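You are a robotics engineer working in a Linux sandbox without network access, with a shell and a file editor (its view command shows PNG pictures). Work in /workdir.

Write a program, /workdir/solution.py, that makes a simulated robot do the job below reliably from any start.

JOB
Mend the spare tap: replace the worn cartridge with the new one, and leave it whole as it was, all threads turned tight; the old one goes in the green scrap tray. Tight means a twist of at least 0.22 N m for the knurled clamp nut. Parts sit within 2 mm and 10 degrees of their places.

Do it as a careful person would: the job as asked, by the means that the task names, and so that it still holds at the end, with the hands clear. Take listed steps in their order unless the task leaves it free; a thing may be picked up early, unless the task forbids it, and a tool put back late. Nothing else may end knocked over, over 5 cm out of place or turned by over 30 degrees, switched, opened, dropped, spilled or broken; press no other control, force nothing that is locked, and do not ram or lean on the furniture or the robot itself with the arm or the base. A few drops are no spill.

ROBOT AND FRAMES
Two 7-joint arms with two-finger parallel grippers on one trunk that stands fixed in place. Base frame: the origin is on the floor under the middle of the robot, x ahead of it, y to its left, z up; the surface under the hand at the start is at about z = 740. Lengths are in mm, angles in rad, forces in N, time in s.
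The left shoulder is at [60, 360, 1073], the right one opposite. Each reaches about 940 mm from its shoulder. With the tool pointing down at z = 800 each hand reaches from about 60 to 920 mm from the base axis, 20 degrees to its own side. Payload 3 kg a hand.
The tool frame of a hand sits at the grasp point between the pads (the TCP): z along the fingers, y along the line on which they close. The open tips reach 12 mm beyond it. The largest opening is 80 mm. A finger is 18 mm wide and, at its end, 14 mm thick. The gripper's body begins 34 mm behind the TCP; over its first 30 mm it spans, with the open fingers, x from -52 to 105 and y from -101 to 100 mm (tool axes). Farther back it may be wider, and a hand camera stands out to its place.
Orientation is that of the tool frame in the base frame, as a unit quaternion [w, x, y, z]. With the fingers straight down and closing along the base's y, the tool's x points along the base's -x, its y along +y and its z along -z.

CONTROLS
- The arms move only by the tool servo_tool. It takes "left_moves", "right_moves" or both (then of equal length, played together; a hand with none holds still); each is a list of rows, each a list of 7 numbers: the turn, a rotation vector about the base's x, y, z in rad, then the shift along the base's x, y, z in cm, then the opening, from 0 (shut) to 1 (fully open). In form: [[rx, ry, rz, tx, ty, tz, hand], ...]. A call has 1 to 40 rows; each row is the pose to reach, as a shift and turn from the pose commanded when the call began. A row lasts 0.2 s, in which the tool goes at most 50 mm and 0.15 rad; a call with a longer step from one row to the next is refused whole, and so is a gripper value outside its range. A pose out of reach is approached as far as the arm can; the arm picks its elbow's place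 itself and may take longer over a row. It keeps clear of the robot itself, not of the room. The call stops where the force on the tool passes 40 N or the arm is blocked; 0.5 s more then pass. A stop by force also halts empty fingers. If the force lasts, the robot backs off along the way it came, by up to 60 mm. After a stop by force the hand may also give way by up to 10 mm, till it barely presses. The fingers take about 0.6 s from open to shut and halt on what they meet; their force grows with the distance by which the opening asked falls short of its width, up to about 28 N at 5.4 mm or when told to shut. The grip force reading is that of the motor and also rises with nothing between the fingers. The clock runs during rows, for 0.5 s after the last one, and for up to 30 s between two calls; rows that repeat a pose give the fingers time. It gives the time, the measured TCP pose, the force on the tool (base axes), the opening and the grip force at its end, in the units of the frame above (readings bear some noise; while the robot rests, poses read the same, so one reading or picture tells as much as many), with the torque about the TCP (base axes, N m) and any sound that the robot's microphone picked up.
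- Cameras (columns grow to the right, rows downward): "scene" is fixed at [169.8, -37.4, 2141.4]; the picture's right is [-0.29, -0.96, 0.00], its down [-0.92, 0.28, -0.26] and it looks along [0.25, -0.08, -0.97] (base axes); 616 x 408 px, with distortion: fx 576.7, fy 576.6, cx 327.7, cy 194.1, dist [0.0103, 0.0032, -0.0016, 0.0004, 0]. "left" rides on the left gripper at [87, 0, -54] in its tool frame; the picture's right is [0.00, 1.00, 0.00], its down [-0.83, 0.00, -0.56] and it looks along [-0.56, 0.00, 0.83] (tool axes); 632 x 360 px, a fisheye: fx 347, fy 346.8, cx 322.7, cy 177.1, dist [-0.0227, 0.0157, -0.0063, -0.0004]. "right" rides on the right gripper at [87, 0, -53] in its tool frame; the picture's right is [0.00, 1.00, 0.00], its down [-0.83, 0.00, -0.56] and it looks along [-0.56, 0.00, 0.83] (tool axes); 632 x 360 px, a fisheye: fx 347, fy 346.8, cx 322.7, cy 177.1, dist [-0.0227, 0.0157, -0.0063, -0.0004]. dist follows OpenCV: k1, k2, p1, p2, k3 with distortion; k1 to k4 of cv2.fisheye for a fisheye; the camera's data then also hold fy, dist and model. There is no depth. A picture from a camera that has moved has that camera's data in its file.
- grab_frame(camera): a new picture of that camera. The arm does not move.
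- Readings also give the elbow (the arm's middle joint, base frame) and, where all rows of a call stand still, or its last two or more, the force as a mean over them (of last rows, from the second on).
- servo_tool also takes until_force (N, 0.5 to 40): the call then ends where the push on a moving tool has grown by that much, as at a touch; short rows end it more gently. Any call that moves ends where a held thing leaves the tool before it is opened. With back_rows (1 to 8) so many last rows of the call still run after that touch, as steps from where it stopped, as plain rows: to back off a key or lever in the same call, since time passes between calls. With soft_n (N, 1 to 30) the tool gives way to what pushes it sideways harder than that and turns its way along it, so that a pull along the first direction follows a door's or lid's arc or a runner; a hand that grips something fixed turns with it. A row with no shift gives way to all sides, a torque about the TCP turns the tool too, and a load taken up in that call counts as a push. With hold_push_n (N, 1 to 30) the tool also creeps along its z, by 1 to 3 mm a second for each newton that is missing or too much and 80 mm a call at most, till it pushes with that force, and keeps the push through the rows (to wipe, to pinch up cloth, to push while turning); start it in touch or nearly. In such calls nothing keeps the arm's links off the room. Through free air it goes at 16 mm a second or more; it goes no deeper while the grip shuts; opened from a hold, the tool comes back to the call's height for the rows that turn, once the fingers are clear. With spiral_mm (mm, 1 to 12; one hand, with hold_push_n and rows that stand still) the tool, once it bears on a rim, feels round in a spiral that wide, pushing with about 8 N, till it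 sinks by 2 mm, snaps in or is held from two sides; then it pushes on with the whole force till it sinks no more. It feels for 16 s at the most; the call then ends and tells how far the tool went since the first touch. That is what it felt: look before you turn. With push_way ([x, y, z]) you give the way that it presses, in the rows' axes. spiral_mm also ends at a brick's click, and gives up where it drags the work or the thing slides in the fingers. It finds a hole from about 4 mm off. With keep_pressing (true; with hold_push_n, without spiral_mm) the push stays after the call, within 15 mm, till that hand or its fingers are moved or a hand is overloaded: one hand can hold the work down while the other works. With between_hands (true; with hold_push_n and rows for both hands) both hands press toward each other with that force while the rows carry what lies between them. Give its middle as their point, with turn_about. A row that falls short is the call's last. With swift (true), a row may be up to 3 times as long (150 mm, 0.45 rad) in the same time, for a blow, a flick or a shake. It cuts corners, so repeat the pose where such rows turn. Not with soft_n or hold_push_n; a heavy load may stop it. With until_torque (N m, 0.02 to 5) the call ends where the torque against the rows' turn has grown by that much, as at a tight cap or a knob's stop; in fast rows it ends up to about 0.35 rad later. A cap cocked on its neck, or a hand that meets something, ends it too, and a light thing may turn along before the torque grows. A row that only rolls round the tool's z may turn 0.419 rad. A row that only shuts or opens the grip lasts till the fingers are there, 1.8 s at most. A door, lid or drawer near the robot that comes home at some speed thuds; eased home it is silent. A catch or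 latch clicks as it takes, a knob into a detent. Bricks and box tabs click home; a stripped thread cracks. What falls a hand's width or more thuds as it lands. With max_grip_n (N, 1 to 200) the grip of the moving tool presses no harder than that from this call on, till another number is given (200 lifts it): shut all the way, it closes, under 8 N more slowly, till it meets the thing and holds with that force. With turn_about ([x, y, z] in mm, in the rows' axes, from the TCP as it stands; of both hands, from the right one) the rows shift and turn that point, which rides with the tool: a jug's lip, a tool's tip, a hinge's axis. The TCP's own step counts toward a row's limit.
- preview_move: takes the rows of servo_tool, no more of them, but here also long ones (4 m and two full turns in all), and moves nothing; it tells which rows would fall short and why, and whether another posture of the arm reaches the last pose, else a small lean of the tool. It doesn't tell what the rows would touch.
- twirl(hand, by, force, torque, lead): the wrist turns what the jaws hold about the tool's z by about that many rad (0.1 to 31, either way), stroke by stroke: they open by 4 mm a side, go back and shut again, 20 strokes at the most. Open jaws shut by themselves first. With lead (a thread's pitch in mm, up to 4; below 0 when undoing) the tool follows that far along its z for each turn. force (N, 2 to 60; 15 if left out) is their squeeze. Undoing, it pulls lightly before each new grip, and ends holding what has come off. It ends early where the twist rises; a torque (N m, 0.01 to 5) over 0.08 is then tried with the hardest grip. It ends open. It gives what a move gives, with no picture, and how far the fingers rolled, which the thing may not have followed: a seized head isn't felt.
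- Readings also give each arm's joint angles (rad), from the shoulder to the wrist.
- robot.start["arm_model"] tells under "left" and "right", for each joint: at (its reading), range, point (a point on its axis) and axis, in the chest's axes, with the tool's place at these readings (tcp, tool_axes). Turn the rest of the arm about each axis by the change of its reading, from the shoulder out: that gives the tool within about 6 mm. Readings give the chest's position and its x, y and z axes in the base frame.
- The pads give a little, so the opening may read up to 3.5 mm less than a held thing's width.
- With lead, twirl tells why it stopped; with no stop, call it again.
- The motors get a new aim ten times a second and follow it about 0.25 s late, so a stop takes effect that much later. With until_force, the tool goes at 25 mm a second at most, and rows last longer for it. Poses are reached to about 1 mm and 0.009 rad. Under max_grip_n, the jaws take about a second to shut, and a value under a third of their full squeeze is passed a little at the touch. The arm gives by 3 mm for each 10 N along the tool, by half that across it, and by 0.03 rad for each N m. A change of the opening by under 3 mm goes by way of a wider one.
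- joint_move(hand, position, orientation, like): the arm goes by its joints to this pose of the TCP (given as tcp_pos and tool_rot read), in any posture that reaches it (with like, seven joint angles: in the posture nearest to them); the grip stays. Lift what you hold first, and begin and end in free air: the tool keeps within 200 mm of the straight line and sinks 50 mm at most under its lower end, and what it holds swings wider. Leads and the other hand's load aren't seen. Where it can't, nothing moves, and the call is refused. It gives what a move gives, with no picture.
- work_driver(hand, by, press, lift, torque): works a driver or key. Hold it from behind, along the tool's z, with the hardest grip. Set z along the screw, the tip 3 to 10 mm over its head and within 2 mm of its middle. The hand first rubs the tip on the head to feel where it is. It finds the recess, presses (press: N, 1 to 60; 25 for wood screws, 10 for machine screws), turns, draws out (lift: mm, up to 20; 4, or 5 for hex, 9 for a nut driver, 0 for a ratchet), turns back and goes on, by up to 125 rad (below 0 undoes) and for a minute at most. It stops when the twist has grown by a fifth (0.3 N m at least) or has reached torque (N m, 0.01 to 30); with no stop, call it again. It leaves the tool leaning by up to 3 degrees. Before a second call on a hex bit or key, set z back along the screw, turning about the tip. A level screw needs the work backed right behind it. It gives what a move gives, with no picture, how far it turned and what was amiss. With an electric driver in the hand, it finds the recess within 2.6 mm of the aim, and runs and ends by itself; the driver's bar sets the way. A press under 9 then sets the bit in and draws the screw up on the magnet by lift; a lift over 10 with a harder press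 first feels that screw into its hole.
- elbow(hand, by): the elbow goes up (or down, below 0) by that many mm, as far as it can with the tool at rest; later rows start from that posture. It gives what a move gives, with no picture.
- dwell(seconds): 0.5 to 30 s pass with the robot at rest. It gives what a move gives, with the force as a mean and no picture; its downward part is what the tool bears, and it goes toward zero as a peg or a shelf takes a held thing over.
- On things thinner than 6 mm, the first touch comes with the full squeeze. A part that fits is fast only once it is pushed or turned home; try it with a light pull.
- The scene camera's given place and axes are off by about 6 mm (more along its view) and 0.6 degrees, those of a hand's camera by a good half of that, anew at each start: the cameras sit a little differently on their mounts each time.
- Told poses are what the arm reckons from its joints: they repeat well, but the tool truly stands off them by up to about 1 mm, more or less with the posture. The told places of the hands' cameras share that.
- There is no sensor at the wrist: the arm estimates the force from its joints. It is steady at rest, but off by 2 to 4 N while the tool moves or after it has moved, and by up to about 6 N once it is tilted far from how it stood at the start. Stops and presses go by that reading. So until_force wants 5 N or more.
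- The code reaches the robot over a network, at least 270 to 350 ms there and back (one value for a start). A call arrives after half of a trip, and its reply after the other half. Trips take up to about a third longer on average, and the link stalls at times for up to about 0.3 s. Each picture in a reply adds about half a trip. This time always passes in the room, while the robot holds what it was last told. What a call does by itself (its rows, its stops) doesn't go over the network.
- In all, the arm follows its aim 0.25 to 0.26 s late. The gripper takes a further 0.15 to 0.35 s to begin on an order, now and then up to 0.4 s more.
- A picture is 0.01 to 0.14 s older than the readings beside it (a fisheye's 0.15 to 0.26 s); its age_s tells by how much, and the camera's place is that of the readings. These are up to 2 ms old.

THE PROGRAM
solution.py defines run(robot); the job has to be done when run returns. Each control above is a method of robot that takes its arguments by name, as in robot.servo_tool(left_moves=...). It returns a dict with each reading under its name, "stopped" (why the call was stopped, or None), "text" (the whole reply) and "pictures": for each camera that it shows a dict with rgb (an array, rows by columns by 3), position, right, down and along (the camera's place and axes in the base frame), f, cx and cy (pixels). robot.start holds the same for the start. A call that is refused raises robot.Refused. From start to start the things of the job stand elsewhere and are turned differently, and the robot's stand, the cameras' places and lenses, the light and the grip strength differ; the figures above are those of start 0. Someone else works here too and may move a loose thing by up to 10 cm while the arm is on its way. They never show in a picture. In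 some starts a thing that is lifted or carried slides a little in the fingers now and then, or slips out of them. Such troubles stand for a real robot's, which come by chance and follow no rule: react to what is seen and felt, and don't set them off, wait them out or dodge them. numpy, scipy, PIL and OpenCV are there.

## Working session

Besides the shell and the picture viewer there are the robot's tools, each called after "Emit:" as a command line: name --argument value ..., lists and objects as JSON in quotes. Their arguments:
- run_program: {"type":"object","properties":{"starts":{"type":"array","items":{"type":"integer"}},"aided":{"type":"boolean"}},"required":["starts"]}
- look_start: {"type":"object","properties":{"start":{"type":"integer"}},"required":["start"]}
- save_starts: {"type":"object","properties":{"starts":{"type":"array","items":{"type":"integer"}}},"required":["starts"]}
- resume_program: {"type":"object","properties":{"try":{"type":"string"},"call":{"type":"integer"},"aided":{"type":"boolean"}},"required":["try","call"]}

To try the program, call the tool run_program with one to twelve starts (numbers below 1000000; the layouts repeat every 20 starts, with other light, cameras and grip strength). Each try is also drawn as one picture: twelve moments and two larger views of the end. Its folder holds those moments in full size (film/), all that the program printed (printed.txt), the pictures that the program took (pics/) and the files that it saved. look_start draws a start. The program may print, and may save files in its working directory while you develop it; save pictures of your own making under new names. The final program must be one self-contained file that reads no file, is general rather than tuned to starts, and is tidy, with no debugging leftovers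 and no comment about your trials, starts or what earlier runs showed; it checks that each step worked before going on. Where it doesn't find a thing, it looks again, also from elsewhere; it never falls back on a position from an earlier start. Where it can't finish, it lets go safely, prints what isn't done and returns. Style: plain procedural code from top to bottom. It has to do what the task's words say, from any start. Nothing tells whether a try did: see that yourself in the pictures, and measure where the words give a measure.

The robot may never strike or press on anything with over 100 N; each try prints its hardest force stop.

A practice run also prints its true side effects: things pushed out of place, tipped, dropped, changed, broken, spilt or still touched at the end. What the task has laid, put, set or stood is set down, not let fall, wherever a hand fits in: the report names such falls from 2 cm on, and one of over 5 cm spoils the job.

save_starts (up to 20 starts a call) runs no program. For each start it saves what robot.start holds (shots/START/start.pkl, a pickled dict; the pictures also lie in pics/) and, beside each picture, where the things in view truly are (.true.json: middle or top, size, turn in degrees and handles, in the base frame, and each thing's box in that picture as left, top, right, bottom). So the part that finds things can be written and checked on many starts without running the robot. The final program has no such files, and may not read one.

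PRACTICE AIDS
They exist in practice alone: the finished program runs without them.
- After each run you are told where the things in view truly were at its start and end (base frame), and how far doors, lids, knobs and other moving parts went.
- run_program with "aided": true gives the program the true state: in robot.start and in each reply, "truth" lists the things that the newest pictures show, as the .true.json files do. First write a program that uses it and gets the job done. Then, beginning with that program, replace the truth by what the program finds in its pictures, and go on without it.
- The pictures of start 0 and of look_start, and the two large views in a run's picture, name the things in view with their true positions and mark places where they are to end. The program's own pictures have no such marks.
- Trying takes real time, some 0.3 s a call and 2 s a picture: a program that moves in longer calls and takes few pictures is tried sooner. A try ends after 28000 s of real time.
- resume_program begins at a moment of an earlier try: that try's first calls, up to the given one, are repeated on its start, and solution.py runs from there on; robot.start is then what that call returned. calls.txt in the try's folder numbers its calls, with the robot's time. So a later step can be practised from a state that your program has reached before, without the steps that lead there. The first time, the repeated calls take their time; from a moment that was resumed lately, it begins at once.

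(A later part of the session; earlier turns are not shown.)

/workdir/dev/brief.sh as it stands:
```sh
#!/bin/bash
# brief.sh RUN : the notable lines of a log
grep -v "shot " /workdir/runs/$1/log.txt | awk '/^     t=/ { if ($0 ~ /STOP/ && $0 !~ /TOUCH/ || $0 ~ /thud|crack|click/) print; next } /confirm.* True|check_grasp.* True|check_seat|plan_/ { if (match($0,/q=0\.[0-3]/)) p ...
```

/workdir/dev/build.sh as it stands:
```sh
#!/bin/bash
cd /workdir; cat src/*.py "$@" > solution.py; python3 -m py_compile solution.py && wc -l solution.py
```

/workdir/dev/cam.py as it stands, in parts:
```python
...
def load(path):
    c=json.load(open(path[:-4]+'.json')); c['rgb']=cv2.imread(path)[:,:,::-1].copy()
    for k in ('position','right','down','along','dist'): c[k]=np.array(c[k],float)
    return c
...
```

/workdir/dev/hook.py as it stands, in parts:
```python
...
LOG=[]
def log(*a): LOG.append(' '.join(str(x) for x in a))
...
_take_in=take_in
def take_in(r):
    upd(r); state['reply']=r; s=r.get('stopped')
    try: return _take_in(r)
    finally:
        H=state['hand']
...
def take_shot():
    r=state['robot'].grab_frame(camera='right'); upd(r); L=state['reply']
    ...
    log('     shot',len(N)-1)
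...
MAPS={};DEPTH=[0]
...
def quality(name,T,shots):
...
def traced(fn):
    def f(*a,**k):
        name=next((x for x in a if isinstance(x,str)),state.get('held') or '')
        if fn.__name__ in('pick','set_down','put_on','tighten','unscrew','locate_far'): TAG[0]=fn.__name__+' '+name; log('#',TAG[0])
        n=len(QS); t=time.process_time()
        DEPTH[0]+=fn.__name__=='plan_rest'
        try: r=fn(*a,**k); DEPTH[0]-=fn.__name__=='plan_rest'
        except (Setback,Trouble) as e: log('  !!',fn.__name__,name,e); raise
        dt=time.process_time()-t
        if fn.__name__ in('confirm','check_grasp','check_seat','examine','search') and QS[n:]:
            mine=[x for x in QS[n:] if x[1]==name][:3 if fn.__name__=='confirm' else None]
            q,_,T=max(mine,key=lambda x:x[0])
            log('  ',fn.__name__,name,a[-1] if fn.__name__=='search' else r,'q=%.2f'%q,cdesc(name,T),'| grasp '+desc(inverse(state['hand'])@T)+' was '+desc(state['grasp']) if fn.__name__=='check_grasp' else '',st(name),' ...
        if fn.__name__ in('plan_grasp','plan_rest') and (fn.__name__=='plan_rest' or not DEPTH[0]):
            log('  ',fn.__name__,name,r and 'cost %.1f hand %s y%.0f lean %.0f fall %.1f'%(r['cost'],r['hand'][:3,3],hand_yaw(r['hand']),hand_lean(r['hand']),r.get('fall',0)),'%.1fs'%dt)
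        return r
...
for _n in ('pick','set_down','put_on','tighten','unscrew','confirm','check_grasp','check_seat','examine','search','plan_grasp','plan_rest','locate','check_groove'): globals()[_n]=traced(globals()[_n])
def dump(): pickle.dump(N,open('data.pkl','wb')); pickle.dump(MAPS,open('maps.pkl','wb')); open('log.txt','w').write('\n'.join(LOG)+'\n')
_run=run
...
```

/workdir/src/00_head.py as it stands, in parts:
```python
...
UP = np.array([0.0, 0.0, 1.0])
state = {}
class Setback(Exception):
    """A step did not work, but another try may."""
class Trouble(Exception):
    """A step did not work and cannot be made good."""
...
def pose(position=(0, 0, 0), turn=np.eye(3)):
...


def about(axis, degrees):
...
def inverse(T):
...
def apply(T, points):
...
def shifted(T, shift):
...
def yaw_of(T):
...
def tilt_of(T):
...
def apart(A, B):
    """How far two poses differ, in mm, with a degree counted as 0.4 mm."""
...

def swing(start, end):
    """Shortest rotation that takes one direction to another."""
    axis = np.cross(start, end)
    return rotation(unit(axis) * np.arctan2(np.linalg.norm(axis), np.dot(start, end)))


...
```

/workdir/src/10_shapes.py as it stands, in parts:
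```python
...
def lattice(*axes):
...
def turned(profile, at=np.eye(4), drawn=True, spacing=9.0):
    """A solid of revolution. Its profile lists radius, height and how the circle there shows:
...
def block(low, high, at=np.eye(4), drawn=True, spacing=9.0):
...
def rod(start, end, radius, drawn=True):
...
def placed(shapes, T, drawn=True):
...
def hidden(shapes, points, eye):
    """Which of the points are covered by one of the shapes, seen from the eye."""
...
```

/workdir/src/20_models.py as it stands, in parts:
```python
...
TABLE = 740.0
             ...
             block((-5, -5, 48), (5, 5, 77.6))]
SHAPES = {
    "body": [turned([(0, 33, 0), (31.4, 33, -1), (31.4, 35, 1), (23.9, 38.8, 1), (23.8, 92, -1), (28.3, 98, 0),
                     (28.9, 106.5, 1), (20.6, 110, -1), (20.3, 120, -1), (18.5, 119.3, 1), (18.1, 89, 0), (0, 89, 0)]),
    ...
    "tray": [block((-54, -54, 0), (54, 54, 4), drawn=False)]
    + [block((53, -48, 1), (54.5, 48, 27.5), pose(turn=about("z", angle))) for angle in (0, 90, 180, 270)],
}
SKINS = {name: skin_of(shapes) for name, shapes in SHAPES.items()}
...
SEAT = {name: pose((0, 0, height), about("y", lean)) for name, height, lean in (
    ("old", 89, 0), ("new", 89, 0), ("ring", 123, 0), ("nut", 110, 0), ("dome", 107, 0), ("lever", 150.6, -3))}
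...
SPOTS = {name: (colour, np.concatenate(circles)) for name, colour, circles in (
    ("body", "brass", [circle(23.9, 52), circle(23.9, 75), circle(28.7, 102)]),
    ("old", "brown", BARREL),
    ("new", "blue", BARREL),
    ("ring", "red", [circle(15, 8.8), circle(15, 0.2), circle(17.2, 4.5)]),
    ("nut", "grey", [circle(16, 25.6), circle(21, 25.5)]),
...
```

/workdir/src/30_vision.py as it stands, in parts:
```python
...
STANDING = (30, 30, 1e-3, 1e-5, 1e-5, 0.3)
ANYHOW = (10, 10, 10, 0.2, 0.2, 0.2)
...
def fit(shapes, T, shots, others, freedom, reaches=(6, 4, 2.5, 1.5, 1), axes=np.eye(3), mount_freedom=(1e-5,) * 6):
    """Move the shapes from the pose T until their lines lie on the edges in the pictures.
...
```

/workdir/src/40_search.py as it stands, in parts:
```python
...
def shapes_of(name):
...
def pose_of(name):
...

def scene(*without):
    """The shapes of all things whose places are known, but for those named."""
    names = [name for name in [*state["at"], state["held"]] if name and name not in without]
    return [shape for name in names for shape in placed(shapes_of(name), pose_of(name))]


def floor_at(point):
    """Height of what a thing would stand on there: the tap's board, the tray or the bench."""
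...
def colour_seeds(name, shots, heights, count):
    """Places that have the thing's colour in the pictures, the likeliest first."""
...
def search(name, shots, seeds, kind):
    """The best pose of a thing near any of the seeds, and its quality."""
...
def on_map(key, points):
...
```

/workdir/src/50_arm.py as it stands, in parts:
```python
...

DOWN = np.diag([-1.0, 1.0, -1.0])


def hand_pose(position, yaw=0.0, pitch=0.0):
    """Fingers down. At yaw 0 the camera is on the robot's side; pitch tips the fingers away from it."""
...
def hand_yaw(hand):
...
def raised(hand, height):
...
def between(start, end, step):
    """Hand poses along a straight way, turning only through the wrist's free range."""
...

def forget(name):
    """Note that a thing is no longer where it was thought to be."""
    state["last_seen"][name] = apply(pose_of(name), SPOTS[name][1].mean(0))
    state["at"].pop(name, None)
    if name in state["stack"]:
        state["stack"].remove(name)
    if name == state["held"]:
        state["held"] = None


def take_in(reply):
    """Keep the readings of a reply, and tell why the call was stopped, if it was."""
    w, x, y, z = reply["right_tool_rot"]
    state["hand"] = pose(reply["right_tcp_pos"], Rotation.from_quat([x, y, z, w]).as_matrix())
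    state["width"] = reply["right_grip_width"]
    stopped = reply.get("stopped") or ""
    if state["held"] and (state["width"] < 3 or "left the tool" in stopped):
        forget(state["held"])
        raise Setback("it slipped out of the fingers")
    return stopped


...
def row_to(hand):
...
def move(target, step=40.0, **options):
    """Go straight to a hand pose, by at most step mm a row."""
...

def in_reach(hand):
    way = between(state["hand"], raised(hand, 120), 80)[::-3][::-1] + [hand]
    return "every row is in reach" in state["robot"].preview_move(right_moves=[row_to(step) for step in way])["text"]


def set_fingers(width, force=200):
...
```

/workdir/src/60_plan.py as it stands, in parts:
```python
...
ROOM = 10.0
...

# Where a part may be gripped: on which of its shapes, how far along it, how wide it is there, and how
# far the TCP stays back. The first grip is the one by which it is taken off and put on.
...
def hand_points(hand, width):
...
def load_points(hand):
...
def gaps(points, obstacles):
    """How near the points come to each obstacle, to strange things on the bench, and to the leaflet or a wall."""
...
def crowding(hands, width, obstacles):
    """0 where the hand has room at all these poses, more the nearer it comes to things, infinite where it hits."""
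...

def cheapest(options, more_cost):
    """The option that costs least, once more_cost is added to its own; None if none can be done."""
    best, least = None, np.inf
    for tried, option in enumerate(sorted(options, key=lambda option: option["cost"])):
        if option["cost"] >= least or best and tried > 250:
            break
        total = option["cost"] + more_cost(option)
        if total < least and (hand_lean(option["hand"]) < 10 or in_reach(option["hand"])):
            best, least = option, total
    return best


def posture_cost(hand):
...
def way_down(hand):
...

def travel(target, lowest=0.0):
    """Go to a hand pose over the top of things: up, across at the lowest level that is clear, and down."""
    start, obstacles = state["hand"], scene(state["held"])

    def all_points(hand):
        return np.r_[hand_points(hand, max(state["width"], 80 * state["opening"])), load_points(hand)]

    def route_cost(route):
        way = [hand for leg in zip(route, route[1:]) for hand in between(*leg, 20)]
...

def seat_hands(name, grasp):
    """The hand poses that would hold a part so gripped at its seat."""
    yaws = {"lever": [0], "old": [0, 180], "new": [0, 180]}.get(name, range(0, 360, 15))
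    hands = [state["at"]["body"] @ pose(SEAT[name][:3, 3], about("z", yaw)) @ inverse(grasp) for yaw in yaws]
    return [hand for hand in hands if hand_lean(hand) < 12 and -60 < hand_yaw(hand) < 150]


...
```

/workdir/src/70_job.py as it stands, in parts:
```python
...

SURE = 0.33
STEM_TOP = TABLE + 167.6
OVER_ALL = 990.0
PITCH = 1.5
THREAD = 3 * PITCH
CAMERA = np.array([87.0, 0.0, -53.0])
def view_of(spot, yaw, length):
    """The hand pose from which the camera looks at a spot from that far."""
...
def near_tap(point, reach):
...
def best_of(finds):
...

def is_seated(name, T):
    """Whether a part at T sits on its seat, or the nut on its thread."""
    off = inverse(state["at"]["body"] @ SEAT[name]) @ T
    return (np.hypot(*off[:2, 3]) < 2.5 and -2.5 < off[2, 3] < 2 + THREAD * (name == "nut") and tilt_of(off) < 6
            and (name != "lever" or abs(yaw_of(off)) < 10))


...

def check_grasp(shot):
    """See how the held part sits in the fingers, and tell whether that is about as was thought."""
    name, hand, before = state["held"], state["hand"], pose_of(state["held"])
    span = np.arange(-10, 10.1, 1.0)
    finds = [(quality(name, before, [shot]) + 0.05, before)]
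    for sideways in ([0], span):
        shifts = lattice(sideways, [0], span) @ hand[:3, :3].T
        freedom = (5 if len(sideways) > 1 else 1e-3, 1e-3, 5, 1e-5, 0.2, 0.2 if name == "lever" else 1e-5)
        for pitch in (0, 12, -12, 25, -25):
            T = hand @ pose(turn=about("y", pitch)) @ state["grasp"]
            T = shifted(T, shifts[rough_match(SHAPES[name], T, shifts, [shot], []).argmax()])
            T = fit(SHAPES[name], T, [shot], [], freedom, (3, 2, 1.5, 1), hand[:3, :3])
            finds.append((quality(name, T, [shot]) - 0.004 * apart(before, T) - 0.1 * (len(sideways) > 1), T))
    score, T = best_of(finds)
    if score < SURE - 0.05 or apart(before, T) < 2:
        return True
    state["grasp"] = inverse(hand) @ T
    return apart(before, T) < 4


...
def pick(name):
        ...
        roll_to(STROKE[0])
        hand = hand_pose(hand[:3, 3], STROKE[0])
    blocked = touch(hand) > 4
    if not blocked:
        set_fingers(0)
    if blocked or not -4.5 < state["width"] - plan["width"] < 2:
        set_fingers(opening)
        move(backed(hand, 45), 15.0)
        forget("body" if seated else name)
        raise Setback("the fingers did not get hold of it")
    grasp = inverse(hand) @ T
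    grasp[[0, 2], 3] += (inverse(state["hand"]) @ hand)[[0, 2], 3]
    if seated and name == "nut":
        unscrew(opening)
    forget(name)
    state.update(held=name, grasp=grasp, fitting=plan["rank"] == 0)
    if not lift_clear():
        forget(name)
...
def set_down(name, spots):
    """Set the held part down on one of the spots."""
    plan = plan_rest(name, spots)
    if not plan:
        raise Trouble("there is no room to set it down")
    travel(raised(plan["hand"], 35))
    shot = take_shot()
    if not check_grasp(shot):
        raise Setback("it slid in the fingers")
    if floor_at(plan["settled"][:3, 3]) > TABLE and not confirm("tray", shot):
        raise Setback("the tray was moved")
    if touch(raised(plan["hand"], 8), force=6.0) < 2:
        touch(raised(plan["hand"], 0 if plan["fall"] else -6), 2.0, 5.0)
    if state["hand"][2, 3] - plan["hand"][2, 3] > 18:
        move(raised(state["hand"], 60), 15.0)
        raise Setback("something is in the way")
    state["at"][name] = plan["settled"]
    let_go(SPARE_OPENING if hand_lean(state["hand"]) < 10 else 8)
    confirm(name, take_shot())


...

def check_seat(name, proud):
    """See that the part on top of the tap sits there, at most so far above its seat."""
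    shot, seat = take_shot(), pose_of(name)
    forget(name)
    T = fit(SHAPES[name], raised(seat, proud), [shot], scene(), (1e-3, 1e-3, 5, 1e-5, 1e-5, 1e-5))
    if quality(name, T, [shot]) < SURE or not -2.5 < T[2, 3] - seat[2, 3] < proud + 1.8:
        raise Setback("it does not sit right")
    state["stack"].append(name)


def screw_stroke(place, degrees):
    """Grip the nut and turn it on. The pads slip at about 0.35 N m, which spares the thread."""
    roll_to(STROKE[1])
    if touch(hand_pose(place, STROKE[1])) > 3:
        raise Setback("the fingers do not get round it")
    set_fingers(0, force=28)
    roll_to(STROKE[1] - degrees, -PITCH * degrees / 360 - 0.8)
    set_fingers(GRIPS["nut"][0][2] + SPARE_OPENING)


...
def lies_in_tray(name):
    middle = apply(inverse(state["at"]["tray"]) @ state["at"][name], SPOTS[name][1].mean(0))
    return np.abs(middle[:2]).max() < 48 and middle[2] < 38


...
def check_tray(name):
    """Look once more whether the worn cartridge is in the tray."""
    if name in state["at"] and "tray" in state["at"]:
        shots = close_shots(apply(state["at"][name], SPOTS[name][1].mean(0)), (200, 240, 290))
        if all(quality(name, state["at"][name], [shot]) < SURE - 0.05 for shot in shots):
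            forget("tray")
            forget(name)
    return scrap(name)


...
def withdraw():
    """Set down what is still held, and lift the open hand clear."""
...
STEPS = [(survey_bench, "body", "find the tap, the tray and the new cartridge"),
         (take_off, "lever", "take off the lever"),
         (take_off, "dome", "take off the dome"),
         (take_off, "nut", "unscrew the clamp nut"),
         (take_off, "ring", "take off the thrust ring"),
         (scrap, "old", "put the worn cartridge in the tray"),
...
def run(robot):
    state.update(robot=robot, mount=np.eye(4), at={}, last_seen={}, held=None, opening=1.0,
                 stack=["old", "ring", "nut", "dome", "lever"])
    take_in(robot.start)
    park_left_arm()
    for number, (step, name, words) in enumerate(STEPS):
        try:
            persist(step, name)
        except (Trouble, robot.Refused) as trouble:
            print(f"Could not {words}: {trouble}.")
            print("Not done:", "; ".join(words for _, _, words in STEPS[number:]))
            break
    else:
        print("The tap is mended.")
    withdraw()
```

```bash
cd /workdir; cp -r src dev/src_v1; python3 - <<'E'
import re
def sub(path,a,b):
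    s=open(path).read(); assert s.count(a)==1,(path,a,s.count(a)); open(path,'w').write(s.replace(a,b))
sub('src/20_models.py','''    + [block((53, -48, 1), (54.5, 48, 27.5), pose(turn=about("z", angle))) for angle in (0, 90, 180, 270)],
''','''    + [shape for angle in (0, 90, 180, 270) for shape in placed(TRAY_SIDE, pose(turn=about("z", angle)))],
''')
sub('src/20_models.py','''SHAPES = {
''','''TRAY_SIDE = [block((51, -50, 1), (52.5, 50, 26), drawn=False), rod((53.2, -45, 27.7), (53.2, 45, 27.7), 0.1)]
SHAPES = {
''')
sub('src/50_arm.py','''    state["last_seen"][name] = apply(pose_of(name), SPOTS[name][1].mean(0))
''','''    state["last_seen"][name] = pose_of(name)
''')
sub('src/50_arm.py','''    state["width"] = reply["right_grip_width"]
''','''    state["width"], state["joints"] = reply["right_grip_width"], np.array(reply["right_joint angles"])
''')
sub('src/50_arm.py','''def in_reach(hand):''','''def elbow_near_wall(hand):
    """The elbow drifts outward as the arm works: tell whether it would come near the wall at this hand pose."""
    swivel = state["joints"][2]
    elbow = np.array([[250, SHOULDER_Y + 0.42 * (hand[1, 3] - SHOULDER_Y) - 200 * swivel]])
    return swivel > 0 and on_map("to_tall", elbow)[0] < 140


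def tuck_elbow():
    """Swing the elbow inward. The hand comes back to its pose, but may sink by 50 mm meanwhile."""
    like = state["joints"] + (state["joints"][2] + 0.2) * np.array([1, 0, -1, 0, 0, 0, 0])
    x, y, z, w = Rotation.from_matrix(state["hand"][:3, :3]).as_quat().tolist()
    try:
        take_in(state["robot"].joint_move(hand="right", position=state["hand"][:3, 3].tolist(),
                                          orientation=[w, x, y, z], like=like.tolist()))
    except state["robot"].Refused:
        print("The elbow cannot be swung in here.")


def in_reach(hand):''')
sub('src/50_arm.py','''DOWN = np.diag([-1.0, 1.0, -1.0])
''','''DOWN = np.diag([-1.0, 1.0, -1.0])
SHOULDER_Y = -360.0
''')
sub('src/40_search.py','''def scene(*without):''','''def middle_of(name, T):
    return apply(T, SPOTS[name][1].mean(0))


def is_known(name):
    return name in state["at"] or name in state["stack"] or name == state["held"]


def scene(*without):''')
sub('src/60_plan.py','''def cheapest(options, more_cost):
    """The option that costs least, once more_cost is added to its own; None if none can be done."""
    best, least = None, np.inf
    for tried, option in enumerate(sorted(options, key=lambda option: option["cost"])):
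        if option["cost"] >= least or best and tried > 250:
            break
        total = option["cost"] + more_cost(option)
''','''def mishap(hand, words):
    """A setback that is held against hand poses like this one from now on."""
    state["mishaps"].append(hand)
    return Setback(words)


def cheapest(options, more_cost):
    """The option that costs least, once more_cost is added to its own; None if none can be done."""
    def own_cost(option):
        return option["cost"] + sum(60 * 0.5 ** (apart_in_plan(option["hand"], hand) / 25) for hand in state["mishaps"])

    best, least = None, np.inf
    for tried, option in enumerate(sorted(options, key=own_cost)):
        if own_cost(option) >= least or best and tried > 250:
            break
        total = own_cost(option) + more_cost(option)
''')
sub('src/00_head.py','''def swing(start, end):''','''def apart_in_plan(A, B):
    return apart(shifted(A, (B[2, 3] - A[2, 3]) * UP), B)


def swing(start, end):''')
s=open('src/60_plan.py').read()
a=s.index('def travel('); b=s.index('def seat_hands')
s=s[:a]+'''def obstacles_now():
    """All known things and, while a part is missing, the space on top of the tap, where it may be."""
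    missing = "body" in state["at"] and not all(is_known(name) for name in SEAT)
    return scene(state["held"]) + (placed(TAP_TOP, state["at"]["body"]) if missing else [])


def travel(target):
    """Go to a hand pose over the top of things: up, across at the lowest level that is clear, and down."""
    start, obstacles = state["hand"], obstacles_now()

    def all_points(hand):
        return np.r_[hand_points(hand, max(state["width"], 80 * state["opening"])), load_points(hand)]

    def route_cost(route):
        way = [hand for leg in zip(route, route[1:]) for hand in between(*leg, 20)]
        short = ROOM - np.min([gaps(all_points(hand), obstacles) for hand in way], axis=0)
        return np.sum(np.maximum(short, 0) ** 2)

    route = [start, target]
    hanging = max(hand[2, 3] - all_points(hand)[:, 2].min() for hand in route)
    over_all = TABLE + 240 + hanging
    if apart_in_plan(start, target) > 8:
        wary = elbow_near_wall(target) or state["mishaps"] or "body" not in state["at"]
        base = max(start[2, 3], target[2, 3], over_all if wary else TABLE + 90 + hanging)
        turning_place = state["turning_place"]
        least = np.inf
        for level, detour in lattice(base + np.array([0, 20, 45, 75, 110, 150]), [0, 1]):
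            if (level - base) / 15 + 3 * detour < least:
                stops = [(start[:2, 3], start), *[(turning_place, start), (turning_place, target)] * int(detour),
                         (target[:2, 3], target)]
                across = [pose((*place, level), hand[:3, :3]) for place, hand in stops]
                cost = route_cost(across) + (level - base) / 15 + 3 * detour
                if cost < least:
                    least, route = cost, [start, *across, target]
    for before, hand in zip(route, route[1:]):
        if before[2, 3] >= over_all and elbow_near_wall(target):
            tuck_elbow()
        if apart(before, hand) > 0.5 and move(hand, 30.0 if state["held"] else 45.0):
            move(before, 20.0)
            raise mishap(target, "the arm was stopped on its way")


'''+s[b:]
s=s.replace('''# Where a part may be gripped''','''TAP_TOP = [turned([(0, 100, 0), (85, 100, 0), (85, 190, 0), (0, 190, 0)])]

# Where a part may be gripped''')
open('src/60_plan.py','w').write(s)

s=open('src/70_job.py').read()
a=s.index('def is_seated('); b=s.index('def check_grasp')
s=s[:a]+'''def is_seated(name, T, proud):
    """Whether a part at T sits on its seat, or at most so far above it."""
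    off = inverse(state["at"]["body"] @ SEAT[name]) @ T
    return (np.hypot(*off[:2, 3]) < 2.5 and -2.5 < off[2, 3] < 1.8 + proud and tilt_of(off) < 6
            and (name != "lever" or abs(yaw_of(off)) < 10))


def close_shots(spot, lengths):
    """Two pictures of a spot from different sides."""
    covers, obstacles, shots, yaws = scene(state["held"]), obstacles_now(), [], []
    views = [dict(cost=posture_cost(hand) + length / 15, hand=hand) for yaw in range(-60, 166, 15)
             for length in lengths for hand in [view_of(spot, yaw, length)]
             if load_points(hand)[:, 2].min(initial=np.inf) > TABLE + 90]
    around = spot + lattice([-12, 12], [-12, 12], [0, 12])

    def more_cost(view):
        covered = hidden(covers, around, apply(view["hand"], CAMERA)).mean()
        return 3 * crowding(way_down(view["hand"]), 80, obstacles) + 40 * covered

    for _ in range(2):
        view = cheapest([view for view in views if all(abs(hand_yaw(view["hand"]) - yaw) > 70 for yaw in yaws)], more_cost)
        if view:
            travel(view["hand"])
            yaws.append(hand_yaw(view["hand"]))
            shots.append(take_shot())
    return shots


def examine(name, spot):
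    """Look at a spot from close by, for the thing's likeliest pose around there and its quality."""
    shots = close_shots(spot, (200, 240, 290, 350) if name in SEAT else (330, 380))
    if not shots:
        return 0.0, None
    seeds = [seed for seed in colour_seeds(name, shots, [100] if name == "body" else [12, 45], 4)
             if np.linalg.norm((seed - spot)[:2]) < 130]
    if name not in SEAT:
        return search(name, shots, [spot] + seeds, "standing")
    on_seat = fit(SHAPES[name], state["at"]["body"] @ SEAT[name], shots, scene(), ANYHOW, (4, 3, 2, 1.5, 1))
    score, T = best_of([(quality(name, on_seat, shots), on_seat), search(name, shots, [spot] + seeds, "resting")])
    if score < 0.55:
        seeds = [spot, spot + 30 * UP] if spot[2] > TABLE + 90 else [seed + 15 * UP for seed in [spot] + seeds[:1]]
        leaning_score, leaning = search(name, shots, seeds, "leaning")
        score, T = best_of([(score, T), (leaning_score - 0.04, leaning)])
    return score - 0.1 * (T is not None and on_map("to_clutter", middle_of(name, T)[None])[0] < 0), T


def likely_spots(name):
    """Spots where a missing thing may be: where it was last, on the tap, and what one overview after another shows."""
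    if name in state["last_seen"]:
        last = state["last_seen"][name]
        spots = [middle_of(name, last)]
        if name in SEAT:
            spots = [middle_of(name, state["at"]["body"] @ SEAT[name]), np.array([*spots[0][:2], floor_at(spots[0]) + 12])]
        yield from spots if near_tap(last[:3, 3], 20) else spots[::-1]
    shots = []
    for x, y, yaw in ((-20, -110, 0), (-20, 140, 0), (60, -40, 160), (50, -130, 90), (50, 60, -70), (-60, 0, 20)):
        travel(hand_pose((*state["turning_place"] + (x, y), 1100), yaw, -15))
        shots = shots[-2:] + [take_shot()]
        seeds = colour_seeds(name, shots, [100] if name == "body" else [12, 45], 5)
        finds = [search(name, shots, [seed], "resting" if name in SEAT else "standing") for seed in seeds]
        yield from [middle_of(name, T) for score, T in sorted(finds, key=lambda find: -find[0])[:2] if score > 0.22]


def locate(name):
    """See to it that a thing's place is known. The search ends at a clear find, or else takes the best one."""
    if is_known(name):
        return
    if name != "body":
        locate("body")
    if not state["held"]:
        state["opening"] = 1.0
    finds, tried = [(0.0, None)], []
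    for spot in likely_spots(name):
        if all(np.linalg.norm(spot - other) > 25 for other in tried):
            tried.append(spot)
            finds.append(examine(name, spot))
        if best_of(finds)[0] > CLEAR - 0.01 * len(tried):
            break
    score, T = best_of(finds)
    if score < SURE:
        raise Trouble(f"the {name} was not found")
    if name == "ring" and T[2, 2] < 0:
        T = T @ pose((0, 0, 9), about("x", 180))
    if name in SEAT and is_seated(name, T, THREAD * (name == "nut")):
        state["stack"].append(name)
    else:
        state["at"][name] = T


def confirm(name, shot):
    """Correct a thing's place by a picture from close by, and tell whether it is about where it was."""
    before = state["at"][name]
    fits = [fit(shapes_of(name), before @ pose(turn=about("z", yaw)), [shot], scene(name), STANDING)
            for yaw in ((0, 30, -30) if name in ("old", "new") else (0,))]
    score, T = best_of((quality(name, T, [shot]), T) for T in fits)
    if score < SURE:
        forget(name)
        locate(name)
        return False
    state["at"][name] = T
    return apart(before, T) < 6


'''+s[b:]
s=s.replace('''SURE = 0.33
STEM_TOP = TABLE + 167.6
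OVER_ALL = 990.0
''','''SURE, CLEAR = 0.33, 0.47
STEM_TOP = TABLE + 167.6
''')
a=s.index('def check_seat('); b=s.index('def screw_stroke')
s=s[:a]+'''def check_seat(name, proud):
    """See that the part on top of the tap sits there, at most so far above its seat."""
    shot = take_shot()
    confirm("body", shot)
    seat = pose_of(name)
    forget(name)
    T = fit(SHAPES[name], raised(seat, proud), [shot], scene(), (0.1, 0.1, 5, 0.01, 0.02, 0.05 if name == "lever" else 1e-5))
    if quality(name, T, [shot]) < SURE or not is_seated(name, T, proud):
        raise Setback("it does not sit right")
    state["stack"].append(name)


'''+s[b:]
s=s.replace('''        forget("body" if seated else name)
        raise Setback("the fingers did not get hold of it")''','''        forget(name)
        raise mishap(hand, "the fingers did not get hold of it")''')
s=s.replace('''        raise Setback("something is in the way")''','''        raise mishap(plan["hand"], "something is in the way")''')
s=s.replace('''apply(inverse(state["at"]["tray"]) @ state["at"][name], SPOTS[name][1].mean(0))''','''middle_of(name, inverse(state["at"]["tray"]) @ state["at"][name])''')
s=s.replace('''apply(state["at"][name], SPOTS[name][1].mean(0))''','''middle_of(name, state["at"][name])''')
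s=s.replace('''last_seen={}, held=None''','''last_seen={}, mishaps=[], held=None''')
open('src/70_job.py','w').write(s)
E
grep -n "OVER_ALL\|mean(0)" src/*.py; dev/build.sh dev/hook.py
```

```text
src/40_search.py:26:    return apply(T, SPOTS[name][1].mean(0))
src/40_search.py:67:    size = 0.5 * np.linalg.norm(spots - spots.mean(0), axis=1).mean()
src/40_search.py:124:            slide = project(shot, points.mean(0) + shifts) - project(shot, points.mean(0))
src/40_search.py:134:    skin, middle = skin_of(shapes), SPOTS[name][1].mean(0)
src/60_plan.py:209:    middle = SKINS[name].mean(0)
src/70_job.py:188:    tints = sample(shot["tints"], project(shot, apply(T, spots))).mean(0)
1553 solution.py
```

```bash
cd /workdir; wc -l runs/020_start1/calls.txt; tail -3 runs/020_start1/calls.txt; head -2 runs/020_start1/calls.txt; grep -c . runs/014_start22/calls.txt; cut -d' ' -f4 runs/019_start5/calls.txt | sort | uniq -c; cut -d' ' -f4 runs/019_start3/calls.txt | sort | uniq -c
```

```text
94 runs/020_start1/calls.txt
92 192.7 s servo_tool
93 194.9 s servo_tool
94 197.1 s servo_tool
1 2.7 s servo_tool
2 4.7 s servo_tool
230
     50 grab_frame
    152 servo_tool
    160 grab_frame
    949 preview_move
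    476 servo_tool
      1 twirl
```

```bash
cd /workdir; python3 - <<'E'
s=open('dev/hook.py').read()
s=s.replace("a[-1] if fn.__name__=='search' else r,","a[-1] if fn.__name__=='search' else '%.2f'%r[0] if fn.__name__=='examine' else r,")
s=s.replace("            q,_,T=max(mine,key=lambda x:x[0])\n","            q,_,T=max(mine,key=lambda x:x[0]) if fn.__name__ not in('examine','search') else (r[0],0,r[1])\n")
s=s[:s.index('def dump()')]+'''CHECK={};RESUME=None;DROP=None;DROPS={}
def snap(): return pickle.dumps({k:v for k,v in state.items() if k not in('robot','reply','to_clutter','to_edge','to_tall')})
def dump(): pickle.dump(N,open('data.pkl','wb')); pickle.dump(MAPS,open('maps.pkl','wb')); pickle.dump(CHECK,open('check.pkl','wb')); open('log.txt','w').write('\\n'.join(LOG)+'\\n')
class Proxy:
    def __init__(s,r): s.r=r; s.start=r.start; s.Refused=r.Refused
    def __getattr__(s,k):
        def f(**a):
            CALLS[0]+=1
            if CALLS[0]>LIMIT[0]: raise RuntimeError('call limit')
            return getattr(s.r,k)(**a)
        return f
LIMIT=[900]
_persist=persist
def persist(step,name):
    def one(name):
        i=[k for k,x in enumerate(ALLSTEPS) if x[0] is step and x[1]==name]
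        if i: CHECK[CALLS[0]]=(i[0],snap(),pickle.dumps(DROPS)); log('@',CALLS[0],step.__name__,name)
        return step(name)
    return _persist(one,name)
ALLSTEPS=list(STEPS)
_move=move
def move(target,step=40.0,**o):
    name=state['held']
    if name and DROPS.get(name) and step==30.0 and np.linalg.norm(target[:2,3]-state['hand'][:2,3])>60 and DROPS[name].pop(0):
        way=between(state['hand'],target,step); k=int(RNG.integers(1,len(way)))
        rows=[row_to(h) for h in way[:k+3]]
        rows+=[list(rows[-1]) for _ in range(2)]
        for r in rows[k:]: r[6]=1.0
        log('  ** DROP',name,'at',way[k][:3,3])
        _take_in(state['robot'].servo_tool(right_moves=rows)); set_fingers(0)
    return _move(target,step,**o)
_run=run
def run(robot):
    global STEPS,RNG
    robot=Proxy(robot)
    RNG=np.random.default_rng(int(abs(robot.start['right_tcp_pos'][0]*10+robot.start['right_tcp_pos'][1]*1000)))
    if DROP:
        for k in DROP: DROPS[k]=[1] if k in('old','new') else [[1],[0,1]][int(RNG.integers(2))]
    try:
        if RESUME:
            d='/workdir/runs/%s/'%RESUME[0]; i,st_,dr=pickle.load(open(d+'check.pkl','rb'))[RESUME[1]]
            CALLS[0]=RESUME[1]; LIMIT[0]+=RESUME[1]; MAPS.update(pickle.load(open(d+'maps.pkl','rb'))); state.update(MAPS); state.update(pickle.loads(st_)); state['robot']=robot
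            if not DROP: DROPS.update(pickle.loads(dr))
            take_in(robot.start)
            for step,name,words in STEPS[i:RESUME[2] if len(RESUME)>2 else None]: persist(step,name)
            print('done'); withdraw()
        else: _run(robot)
    except Exception: log(traceback.format_exc()); print(traceback.format_exc()[-300:])
    finally: dump()
'''
open('dev/hook.py','w').write(s)
E
dev/build.sh dev/hook.py
```

```text
1596 solution.py
```

Emit:
run_program --starts '[1,3,5]' --aided true

```text
start 1: the program ran to its end; ended at 505 s after 247 calls; force stops 0; side effects: none; picture: runs/022_start1/film.png
truly, at the start (base frame, mm): new cartridge middle [402.0, -197.0, 779.0], turned 8.0 degrees; spare tap lever middle [476.0, -187.0, 902.0], turned -90.0 degrees; brass dome middle [510.0, -187.0, 869.0], turned -90.0 degrees; green scrap tray top [465.0, -22.0, 744.0], turned -90.0 degrees; blue jet middle [435.0, 158.0, 757.0], turned -90.0 degrees; green scrap tray middle [465.0, -22.0, 754.0], turned -90.0 degrees; blue jet middle [475.0, 158.0, 757.0], turned -90.0 degrees; white jet middle [435.0, 203.0, 757.0], turned -90.0 degrees; white jet middle [475.0, 203.0, 757.0], turned -90.0 degrees; jet holder middle [455.0, 203.0, 747.0], turned -90.0 degrees; white jet middle [435.0, 248.0, 757.0], turned -90.0 degrees; white jet middle [475.0, 248.0, 757.0], turned -90.0 degrees; spare tap body middle [510.0, -225.0, 808.0], turned -90.0 degrees; knurled hub nut middle [565.0, 128.0, 749.0], turned -90.0 degrees
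truly, at the end (base frame, mm): new cartridge middle [510.0, -187.0, 868.0], turned 89.0 degrees; spare tap lever middle [476.0, -186.0, 902.0], turned -91.0 degrees; brass dome middle [510.0, -187.0, 869.0], turned -105.0 degrees; worn cartridge middle [465.0, -23.0, 783.0], turned -60.0 degrees; green scrap tray top [465.0, -22.0, 744.0], turned -90.0 degrees; green scrap tray middle [465.0, -22.0, 754.0], turned -90.0 degrees; spare tap body middle [509.0, -225.0, 808.0], turned -90.0 degrees; blue jet middle [475.0, 158.0, 757.0], turned -90.0 degrees; blue jet middle [435.0, 158.0, 757.0], turned -90.0 degrees; knurled hub nut middle [565.0, 128.0, 749.0], turned -90.0 degrees; tap leaflet middle [732.0, -248.0, 888.0], turned -85.0 degrees; white jet middle [475.0, 203.0, 757.0], turned -90.0 degrees; white jet middle [435.0, 203.0, 757.0], turned -90.0 degrees; jet holder middle [455.0, 203.0, 747.0], turned -90.0 degrees; salt strainer middle [565.0, 198.0, 756.0], turned -90.0 degrees; salt cap middle [655.0, 178.0, 756.0], turned -90.0 degrees
lever: it slid in the fingers
The tap is mended.

start 3: the program ran to its end; ended at 500 s after 248 calls; force stops 0; side effects: none; picture: runs/022_start3/film.png
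truly, at the start (base frame, mm): new cartridge middle [763.0, -110.0, 779.0], turned 158.0 degrees; spare tap lever middle [576.0, -187.0, 902.0], turned -90.0 degrees; brass dome middle [610.0, -187.0, 869.0], turned -90.0 degrees; green scrap tray top [697.0, 42.0, 744.0], turned -179.0 degrees; blue jet middle [535.0, 158.0, 757.0], turned -90.0 degrees; spare tap body middle [610.0, -225.0, 808.0], turned -90.0 degrees; blue jet middle [575.0, 158.0, 757.0], turned -90.0 degrees; white jet middle [535.0, 203.0, 757.0], turned -90.0 degrees; tap leaflet middle [885.0, -309.0, 888.0], turned -90.0 degrees; white jet middle [575.0, 203.0, 757.0], turned -90.0 degrees; jet holder middle [555.0, 203.0, 747.0], turned -90.0 degrees; white jet middle [535.0, 248.0, 757.0], turned -90.0 degrees; white jet middle [575.0, 248.0, 757.0], turned -90.0 degrees; knurled hub nut middle [665.0, 128.0, 749.0], turned -90.0 degrees; green scrap tray middle [697.0, 42.0, 754.0], turned -179.0 degrees; salt strainer middle [665.0, 198.0, 756.0], turned -90.0 degrees
truly, at the end (base frame, mm): new cartridge middle [610.0, -186.0, 868.0], turned -91.0 degrees; spare tap lever middle [576.0, -186.0, 902.0], turned -91.0 degrees; brass dome middle [610.0, -187.0, 869.0], turned -90.0 degrees; worn cartridge middle [694.0, 42.0, 783.0], turned -60.0 degrees; green scrap tray top [697.0, 42.0, 744.0], turned -179.0 degrees; green scrap tray middle [697.0, 42.0, 754.0], turned -179.0 degrees; knurled hub nut middle [665.0, 128.0, 749.0], turned -90.0 degrees; salt cap middle [755.0, 178.0, 756.0], turned -90.0 degrees; blue jet middle [575.0, 158.0, 757.0], turned -90.0 degrees; salt strainer middle [665.0, 198.0, 756.0], turned -90.0 degrees; blue jet middle [535.0, 158.0, 757.0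], turned -90.0 degrees; white jet middle [575.0, 203.0, 757.0], turned -90.0 degrees; spare tap body middle [609.0, -225.0, 808.0], turned -91.0 degrees; white jet middle [535.0, 203.0, 757.0], turned -90.0 degrees; jet holder middle [555.0, 203.0, 747.0], turned -90.0 degrees; white jet middle [575.0, 248.0, 757.0], turned -90.0 degrees
nut: it slid in the fingers
The tap is mended.

start 5: the program ran to its end; ended at 653 s after 316 calls; force stops 1, the hardest at 40 N; side effects: none; picture: runs/022_start5/film.png
truly, at the start (base frame, mm): new cartridge middle [520.0, -38.0, 779.0], turned 151.0 degrees; spare tap lever middle [426.0, -187.0, 902.0], turned -90.0 degrees; brass dome middle [460.0, -187.0, 869.0], turned -90.0 degrees; green scrap tray top [415.0, -22.0, 744.0], turned -90.0 degrees; tap leaflet middle [669.0, -189.0, 888.0], turned -87.0 degrees; blue jet middle [385.0, 158.0, 757.0], turned -90.0 degrees; green scrap tray middle [415.0, -22.0, 754.0], turned -90.0 degrees; blue jet middle [425.0, 158.0, 757.0], turned -90.0 degrees; spare tap body middle [460.0, -225.0, 808.0], turned -90.0 degrees; white jet middle [385.0, 203.0, 757.0], turned -90.0 degrees; white jet middle [425.0, 203.0, 757.0], turned -90.0 degrees; jet holder middle [405.0, 203.0, 747.0], turned -90.0 degrees; white jet middle [385.0, 248.0, 757.0], turned -90.0 degrees
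truly, at the end (base frame, mm): new cartridge middle [460.0, -187.0, 868.0], turned -89.0 degrees; spare tap lever middle [426.0, -188.0, 902.0], turned -89.0 degrees; brass dome middle [460.0, -187.0, 869.0], turned -86.0 degrees; worn cartridge middle [418.0, -24.0, 783.0], turned -60.0 degrees; green scrap tray top [415.0, -22.0, 744.0], turned -90.0 degrees; green scrap tray middle [415.0, -22.0, 754.0], turned -90.0 degrees; spare tap body middle [459.0, -225.0, 808.0], turned -90.0 degrees; tap leaflet middle [669.0, -189.0, 888.0], turned -87.0 degrees; blue jet middle [426.0, 159.0, 757.0], turned -90.0 degrees; blue jet middle [386.0, 159.0, 757.0], turned -90.0 degrees; knurled hub nut middle [515.0, 128.0, 749.0], turned -90.0 degrees; white jet middle [426.0, 204.0, 757.0], turned -90.0 degrees; white jet middle [386.0, 204.0, 757.0], turned -90.0 degrees; jet holder middle [406.0, 204.0, 747.0], turned -90.0 degrees; salt strainer middle [515.0, 198.0, 756.0], turned -90.0 degrees; salt cap middle [605.0, 178.0, 756.0], turned -90.0 degrees
ring: the fingers did not get hold of it
ring: the fingers did not get hold of it
ring: it slid in the fingers
nut: the arm was stopped on its way
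nut: the arm was stopped on its way
nut: the arm was stopped on its way
nut: the arm was stopped on its way
The tap is mended.
```

```bash
cd /workdir; dev/brief.sh 022_start1 | grep -v "^@"; echo; dev/brief.sh 022_start3| grep -v "^@"; echo; dev/brief.sh 022_start5 210| grep -v "^@"
```

```text
   search body standing q=0.48 c=[ 506.8 -223.8  807.7] yaw 0.1 tilt 0.0  TRUE body(c=[510.0, -225.0, 808.0] yaw -90 tilt 0) 
   search body standing q=0.53 c=[ 508.1 -222.8  807.7] yaw 0.1 tilt 0.0  TRUE body(c=[510.0, -225.0, 808.0] yaw -90 tilt 0) 1.0s
   search tray standing q=0.68 c=[464.8 -22.8 754. ] yaw 0.3 tilt 0.0  TRUE tray(c=[465.0, -22.0, 754.0] yaw -90 tilt 0) 
   search new standing q=0.62 c=[ 402.6 -196.9  779. ] yaw 0.9 tilt 0.0  TRUE new(c=[402.0, -197.0, 779.0] yaw 8 tilt 0) 
     t=416 [ 509.5 -187.7  876.7] y45 t0 F[-0.8, -0.1, -0.3] Tz0.08 w75.8 q[ 0.3  0.1  0.   2.5 -0.   0.5 -0.4] el=-314 STOP the twist at the wrist rose to the torque asked for 
   check_grasp lever False q=0.45 c=[ 478.5 -186.5  930.7] yaw 0.3 tilt 2.7 | grasp [-3.  -0.  14.6] yaw -2.9 tilt 177.6 was [-3.  -0.  14.6] yaw -2.9 tilt 177.6 TRUE lever(c=[477.0, -186.0,
  !! put_on lever it slid in the fingers
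     t=489 [ 508.7 -186.8  904.2] y-0 t1 F[-1.4, -0.3, 1.2] Tz0.08 w25.4 q[0.3 0.1 0.1 2.5 0.  0.6 0.4] el=-321 STOP stopped in row 5: it sank and bears again, or is held from two sides 

   search body standing q=0.52 c=[ 611.9 -226.3  807.7] yaw -0.1 tilt 0.0  TRUE body(c=[610.0, -225.0, 808.0] yaw -90 tilt 0) 1.0s
   search body standing q=0.62 c=[ 612.2 -228.1  807.7] yaw 0.1 tilt 0.0  TRUE body(c=[610.0, -225.0, 808.0] yaw -90 tilt 0) 
   search tray standing q=0.76 c=[693.7  41.9 754. ] yaw 1.0 tilt 0.0  TRUE tray(c=[697.0, 42.0, 754.0] yaw -179 tilt 0) 
   search new standing q=0.57 c=[ 762.4 -110.1  779. ] yaw -14.6 tilt 0.0  TRUE new(c=[763.0, -110.0, 779.0] yaw 158 tilt 0) 
   check_grasp nut False q=0.66 c=[709.8 -68.7 783.7] yaw 144.8 tilt 0.6 | grasp [ 1.   0.  30.6] yaw 54.9 tilt 179.4 was [ 0.   0.  31.1] yaw 54.9 tilt 179.0 TRUE nut(c=[710.0, -68.0, 784.0
  !! set_down nut it slid in the fingers
     t=415 [ 609.7 -187.   876.4] y109 t1 F[-2.5, 0.2, 0.2] Tz0.02 w75.0 q[ 0.2  0.4  0.1  2.1 -0.1  0.7 -1.5] el=-316 STOP the twist at the wrist rose to the torque asked for 
     t=453 [ 609.1 -186.9  877. ] y29 t0 F[-1.8, 1.7, -0.5] Tz-0.04 w57.4 q[ 0.3  0.4 -0.   2.1  0.   0.7 -0.2] el=-301 STOP stopped in row 5: it sank and bears again, or is held from two si

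   search body standing q=0.45 c=[ 460.2 -226.9  807.7] yaw -0.2 tilt 0.0  TRUE body(c=[460.0, -225.0, 808.0] yaw -90 tilt 0) 
   search body standing q=0.48 c=[ 460.8 -232.   807.7] yaw 0.5 tilt 0.0  TRUE body(c=[460.0, -225.0, 808.0] yaw -90 tilt 0) 1.0s
   search tray standing q=0.50 c=[416.7 -23.7 754. ] yaw 0.1 tilt 0.0  TRUE tray(c=[415.0, -22.0, 754.0] yaw -90 tilt 0) 
   search new standing q=0.49 c=[520.6 -37.9 779. ] yaw 47.9 tilt 0.0  TRUE new(c=[520.0, -38.0, 779.0] yaw 151 tilt 0) 
   check_grasp dome True q=0.39 c=[ 378.2 -366.8  796.9] yaw -0.3 tilt 6.6 | grasp [-0.8 -0.  29.5] yaw -30.0 tilt 173.5 was [-0.  -0.  29.6] yaw -16.7 tilt 180.0 TRUE dome(c=[380.0, -367.0, 797.0] yaw -90 tilt
   check_grasp nut True q=0.38 c=[ 459.4 -185.8  934.1] yaw -160.3 tilt 1.7 | grasp [-0.6  0.  29.7] yaw 54.9 tilt 178.2 was [-0.6  0.  29.7] yaw 54.9 tilt 178.2 TRUE nut(c=[460.0, -187.0, 936.0] yaw 29 tilt 0)
   check_grasp ring False q=0.47 c=[ 462.3 -185.6  924.6] yaw -0.2 tilt 2.8 | grasp [-3.2  0.  16.7] yaw -30.0 tilt 177.1 was [-3.2  0.  16.7] yaw -30.0 tilt 177.1 TRUE ring(c=[460.0, -187.0, 928.0] yaw -90 til
   search ring resting q=0.71 c=[458.9  71.1 743.4] yaw -0.0 tilt 0.9  TRUE ring(c=[459.0, 71.0, 744.0] yaw -50 tilt 0) 
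   examine ring 0.71 q=0.71 c=[458.9  71.1 743.4] yaw -0.0 tilt 0.9  TRUE ring(c=[459.0, 71.0, 744.0] yaw -50 tilt 0) 1.2s
   confirm ring False q=0.69 c=[459.   71.1 743.2] yaw -177.1 tilt 178.3  TRUE ring(c=[459.0, 71.0, 744.0] yaw -50 tilt 0) 1.2s
   check_grasp old True q=0.36 c=[416.4 -23.7 816.9] yaw 30.1 tilt 0.7 | grasp [ 0.3 -0.  68.8] yaw -0.0 tilt 179.2 was [ 0.3  0.  68.7] yaw 0.5 tilt 180.0 TRUE old(c=[418.0, -24.0, 817.0] yaw -60 tilt 0) 
   confirm new False q=0.55 c=[519.3 -37.9 779. ] yaw 63.1 tilt 0.0  TRUE new(c=[520.0, -38.0, 779.0] yaw 151 tilt 0) 
     t=300 [ 459.5 -186.4  897.5] y91 t0 F[-0.8, 0.6, 0.1] Tz0.12 w9.6 q[ 0.3 -0.   0.1  2.6 -0.   0.5 -1.2] el=-328 STOP stopped in row 5: it sank and bears again, or is held from two sides 
   search ring resting q=0.69 c=[387.7 106.2 743.3] yaw -0.0 tilt 1.3  TRUE ring(c=[388.0, 106.0, 744.0] yaw -53 tilt 0) 
   examine ring 0.69 q=0.69 c=[387.7 106.2 743.3] yaw -0.0 tilt 1.3  TRUE ring(c=[388.0, 106.0, 744.0] yaw -53 tilt 0) 1.1s
   confirm ring False q=0.69 c=[387.7 106.2 743.3] yaw -0.0 tilt 1.3  TRUE ring(c=[388.0, 106.0, 744.0] yaw -53 tilt 0) 1.1s
  !! pick ring the fingers did not get hold of it
   search ring resting q=0.66 c=[388.2 106.3 743.7] yaw 99.7 tilt 179.1  TRUE ring(c=[388.0, 106.0, 744.0] yaw -53 tilt 0) 
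   examine ring 0.66 q=0.66 c=[388.2 106.3 743.7] yaw 99.7 tilt 179.1  TRUE ring(c=[388.0, 106.0, 744.0] yaw -53 tilt 0) 
  !! pick ring the fingers did not get hold of it
   search ring resting q=0.72 c=[388.2 106.  743.1] yaw -149.7 tilt 178.3  TRUE ring(c=[388.0, 106.0, 744.0] yaw -53 tilt 0) 
   examine ring 0.72 q=0.72 c=[388.2 106.  743.1] yaw -149.7 tilt 178.3  TRUE ring(c=[388.0, 106.0, 744.0] yaw -53 tilt 0) 
   check_grasp ring False q=0.49 c=[ 462.8 -185.7  924.9] yaw -89.7 tilt 4.2 | grasp [-3.1  0.  15. ] yaw -120.0 tilt 175.9 was [-3.1  0.  15. ] yaw -120.0 tilt 175.9 TRUE ring(c=[461.0, -187.0, 927.0] yaw 37 t
  !! put_on ring it slid in the fingers
     t=405 [ 459.4 -186.9  875.8] y30 t4 F[-1.3, -0.8, -1.2] Tz0.04 w33.5 q[ 1.   0.1 -0.5  2.6  0.1  0.6 -0.2] el=-307 STOP stopped in row 5: it sank and bears again, or is held from two sides 
     t=413 [ 453.1 -289.1  991.4] y36 t3 F[-0.4, 0.5, -0.4] Tz0.12 w63.4 q[ 0.8 -0.4 -0.6  2.6 -0.3  0.9 -0.2] el=-432 STOP stopped in row 4: the arm was blocked (forearm on something outside) 
  !! pick nut the arm was stopped on its way
     t=418 [ 443.  -405.9  992.7] y-46 t1 F[-1.6, 0.5, 0.5] Tz0.08 w63.4 q[ 0.4 -0.4 -0.6  2.7 -0.3  0.9  0.9] el=-427 STOP stopped in row 12: the arm was blocked 
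     t=420 [ 443.8 -390.3  992.9] y-40 t1 F[0.5, 0.5, 0.3] Tz0.10 w63.4 q[ 0.4 -0.4 -0.5  2.7 -0.3  0.9  0.8] el=-428 STOP stopped in row 3: the arm was blocked 
  !! pick nut the arm was stopped on its way
     t=423 [ 442.6 -394.5  990.7] y-34 t1 F[-1.6, -1.2, 0.8] Tz0.04 w63.4 q[ 0.4 -0.4 -0.5  2.7 -0.3  0.9  0.7] el=-420 STOP stopped in row 3: the arm was blocked (forearm on something outside) 
  !! pick nut the arm was stopped on its way
     t=428 [ 442.7 -404.7  991.7] y-9 t1 F[-1.2, 0.1, 0.4] Tz0.04 w63.4 q[ 0.4 -0.4 -0.5  2.7 -0.3  0.9  0.3] el=-421 STOP stopped in row 6: the arm was blocked (forearm on something outside) 
  !! pick nut the arm was stopped on its way
     t=549 [ 459.6 -185.8  876.1] y45 t0 F[-0.4, -0.8, 0.8] Tz0.15 w63.4 q[ 0.3  0.   0.1  2.6 -0.   0.5 -0.4] el=-321 STOP the twist at the wrist rose to the torque asked for 
     t=556 [ 459.9 -187.8  876.4] y108 t0 F[1.0, 0.6, 0.6] Tz0.24 w50.1 q[ 0.3  0.   0.1  2.6 -0.   0.5 -1.5] el=-324 STOP stopped in row 4: the force on the tool passed its limit at 40 N (the readings are from
   confirm body True q=0.33 c=[ 459.2 -224.5  807.7] yaw -0.4 tilt 0.0  TRUE body(c=[459.0, -225.0, 808.0] yaw -90 tilt 0) 
     t=631 [ 458.  -187.2  903.9] y1 t0 F[-1.5, 0.5, 1.6] Tz0.00 w25.2 q[ 0.4 -0.   0.   2.6 -0.   0.6  0.4] el=-332 STOP stopped in row 5: it sank and bears again, or is held from two sides 
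   confirm body True q=0.37 c=[ 459.5 -225.4  807.7] yaw 0.2 tilt 0.0  TRUE body(c=[459.0, -225.0, 808.0] yaw -90 tilt 0) 
```

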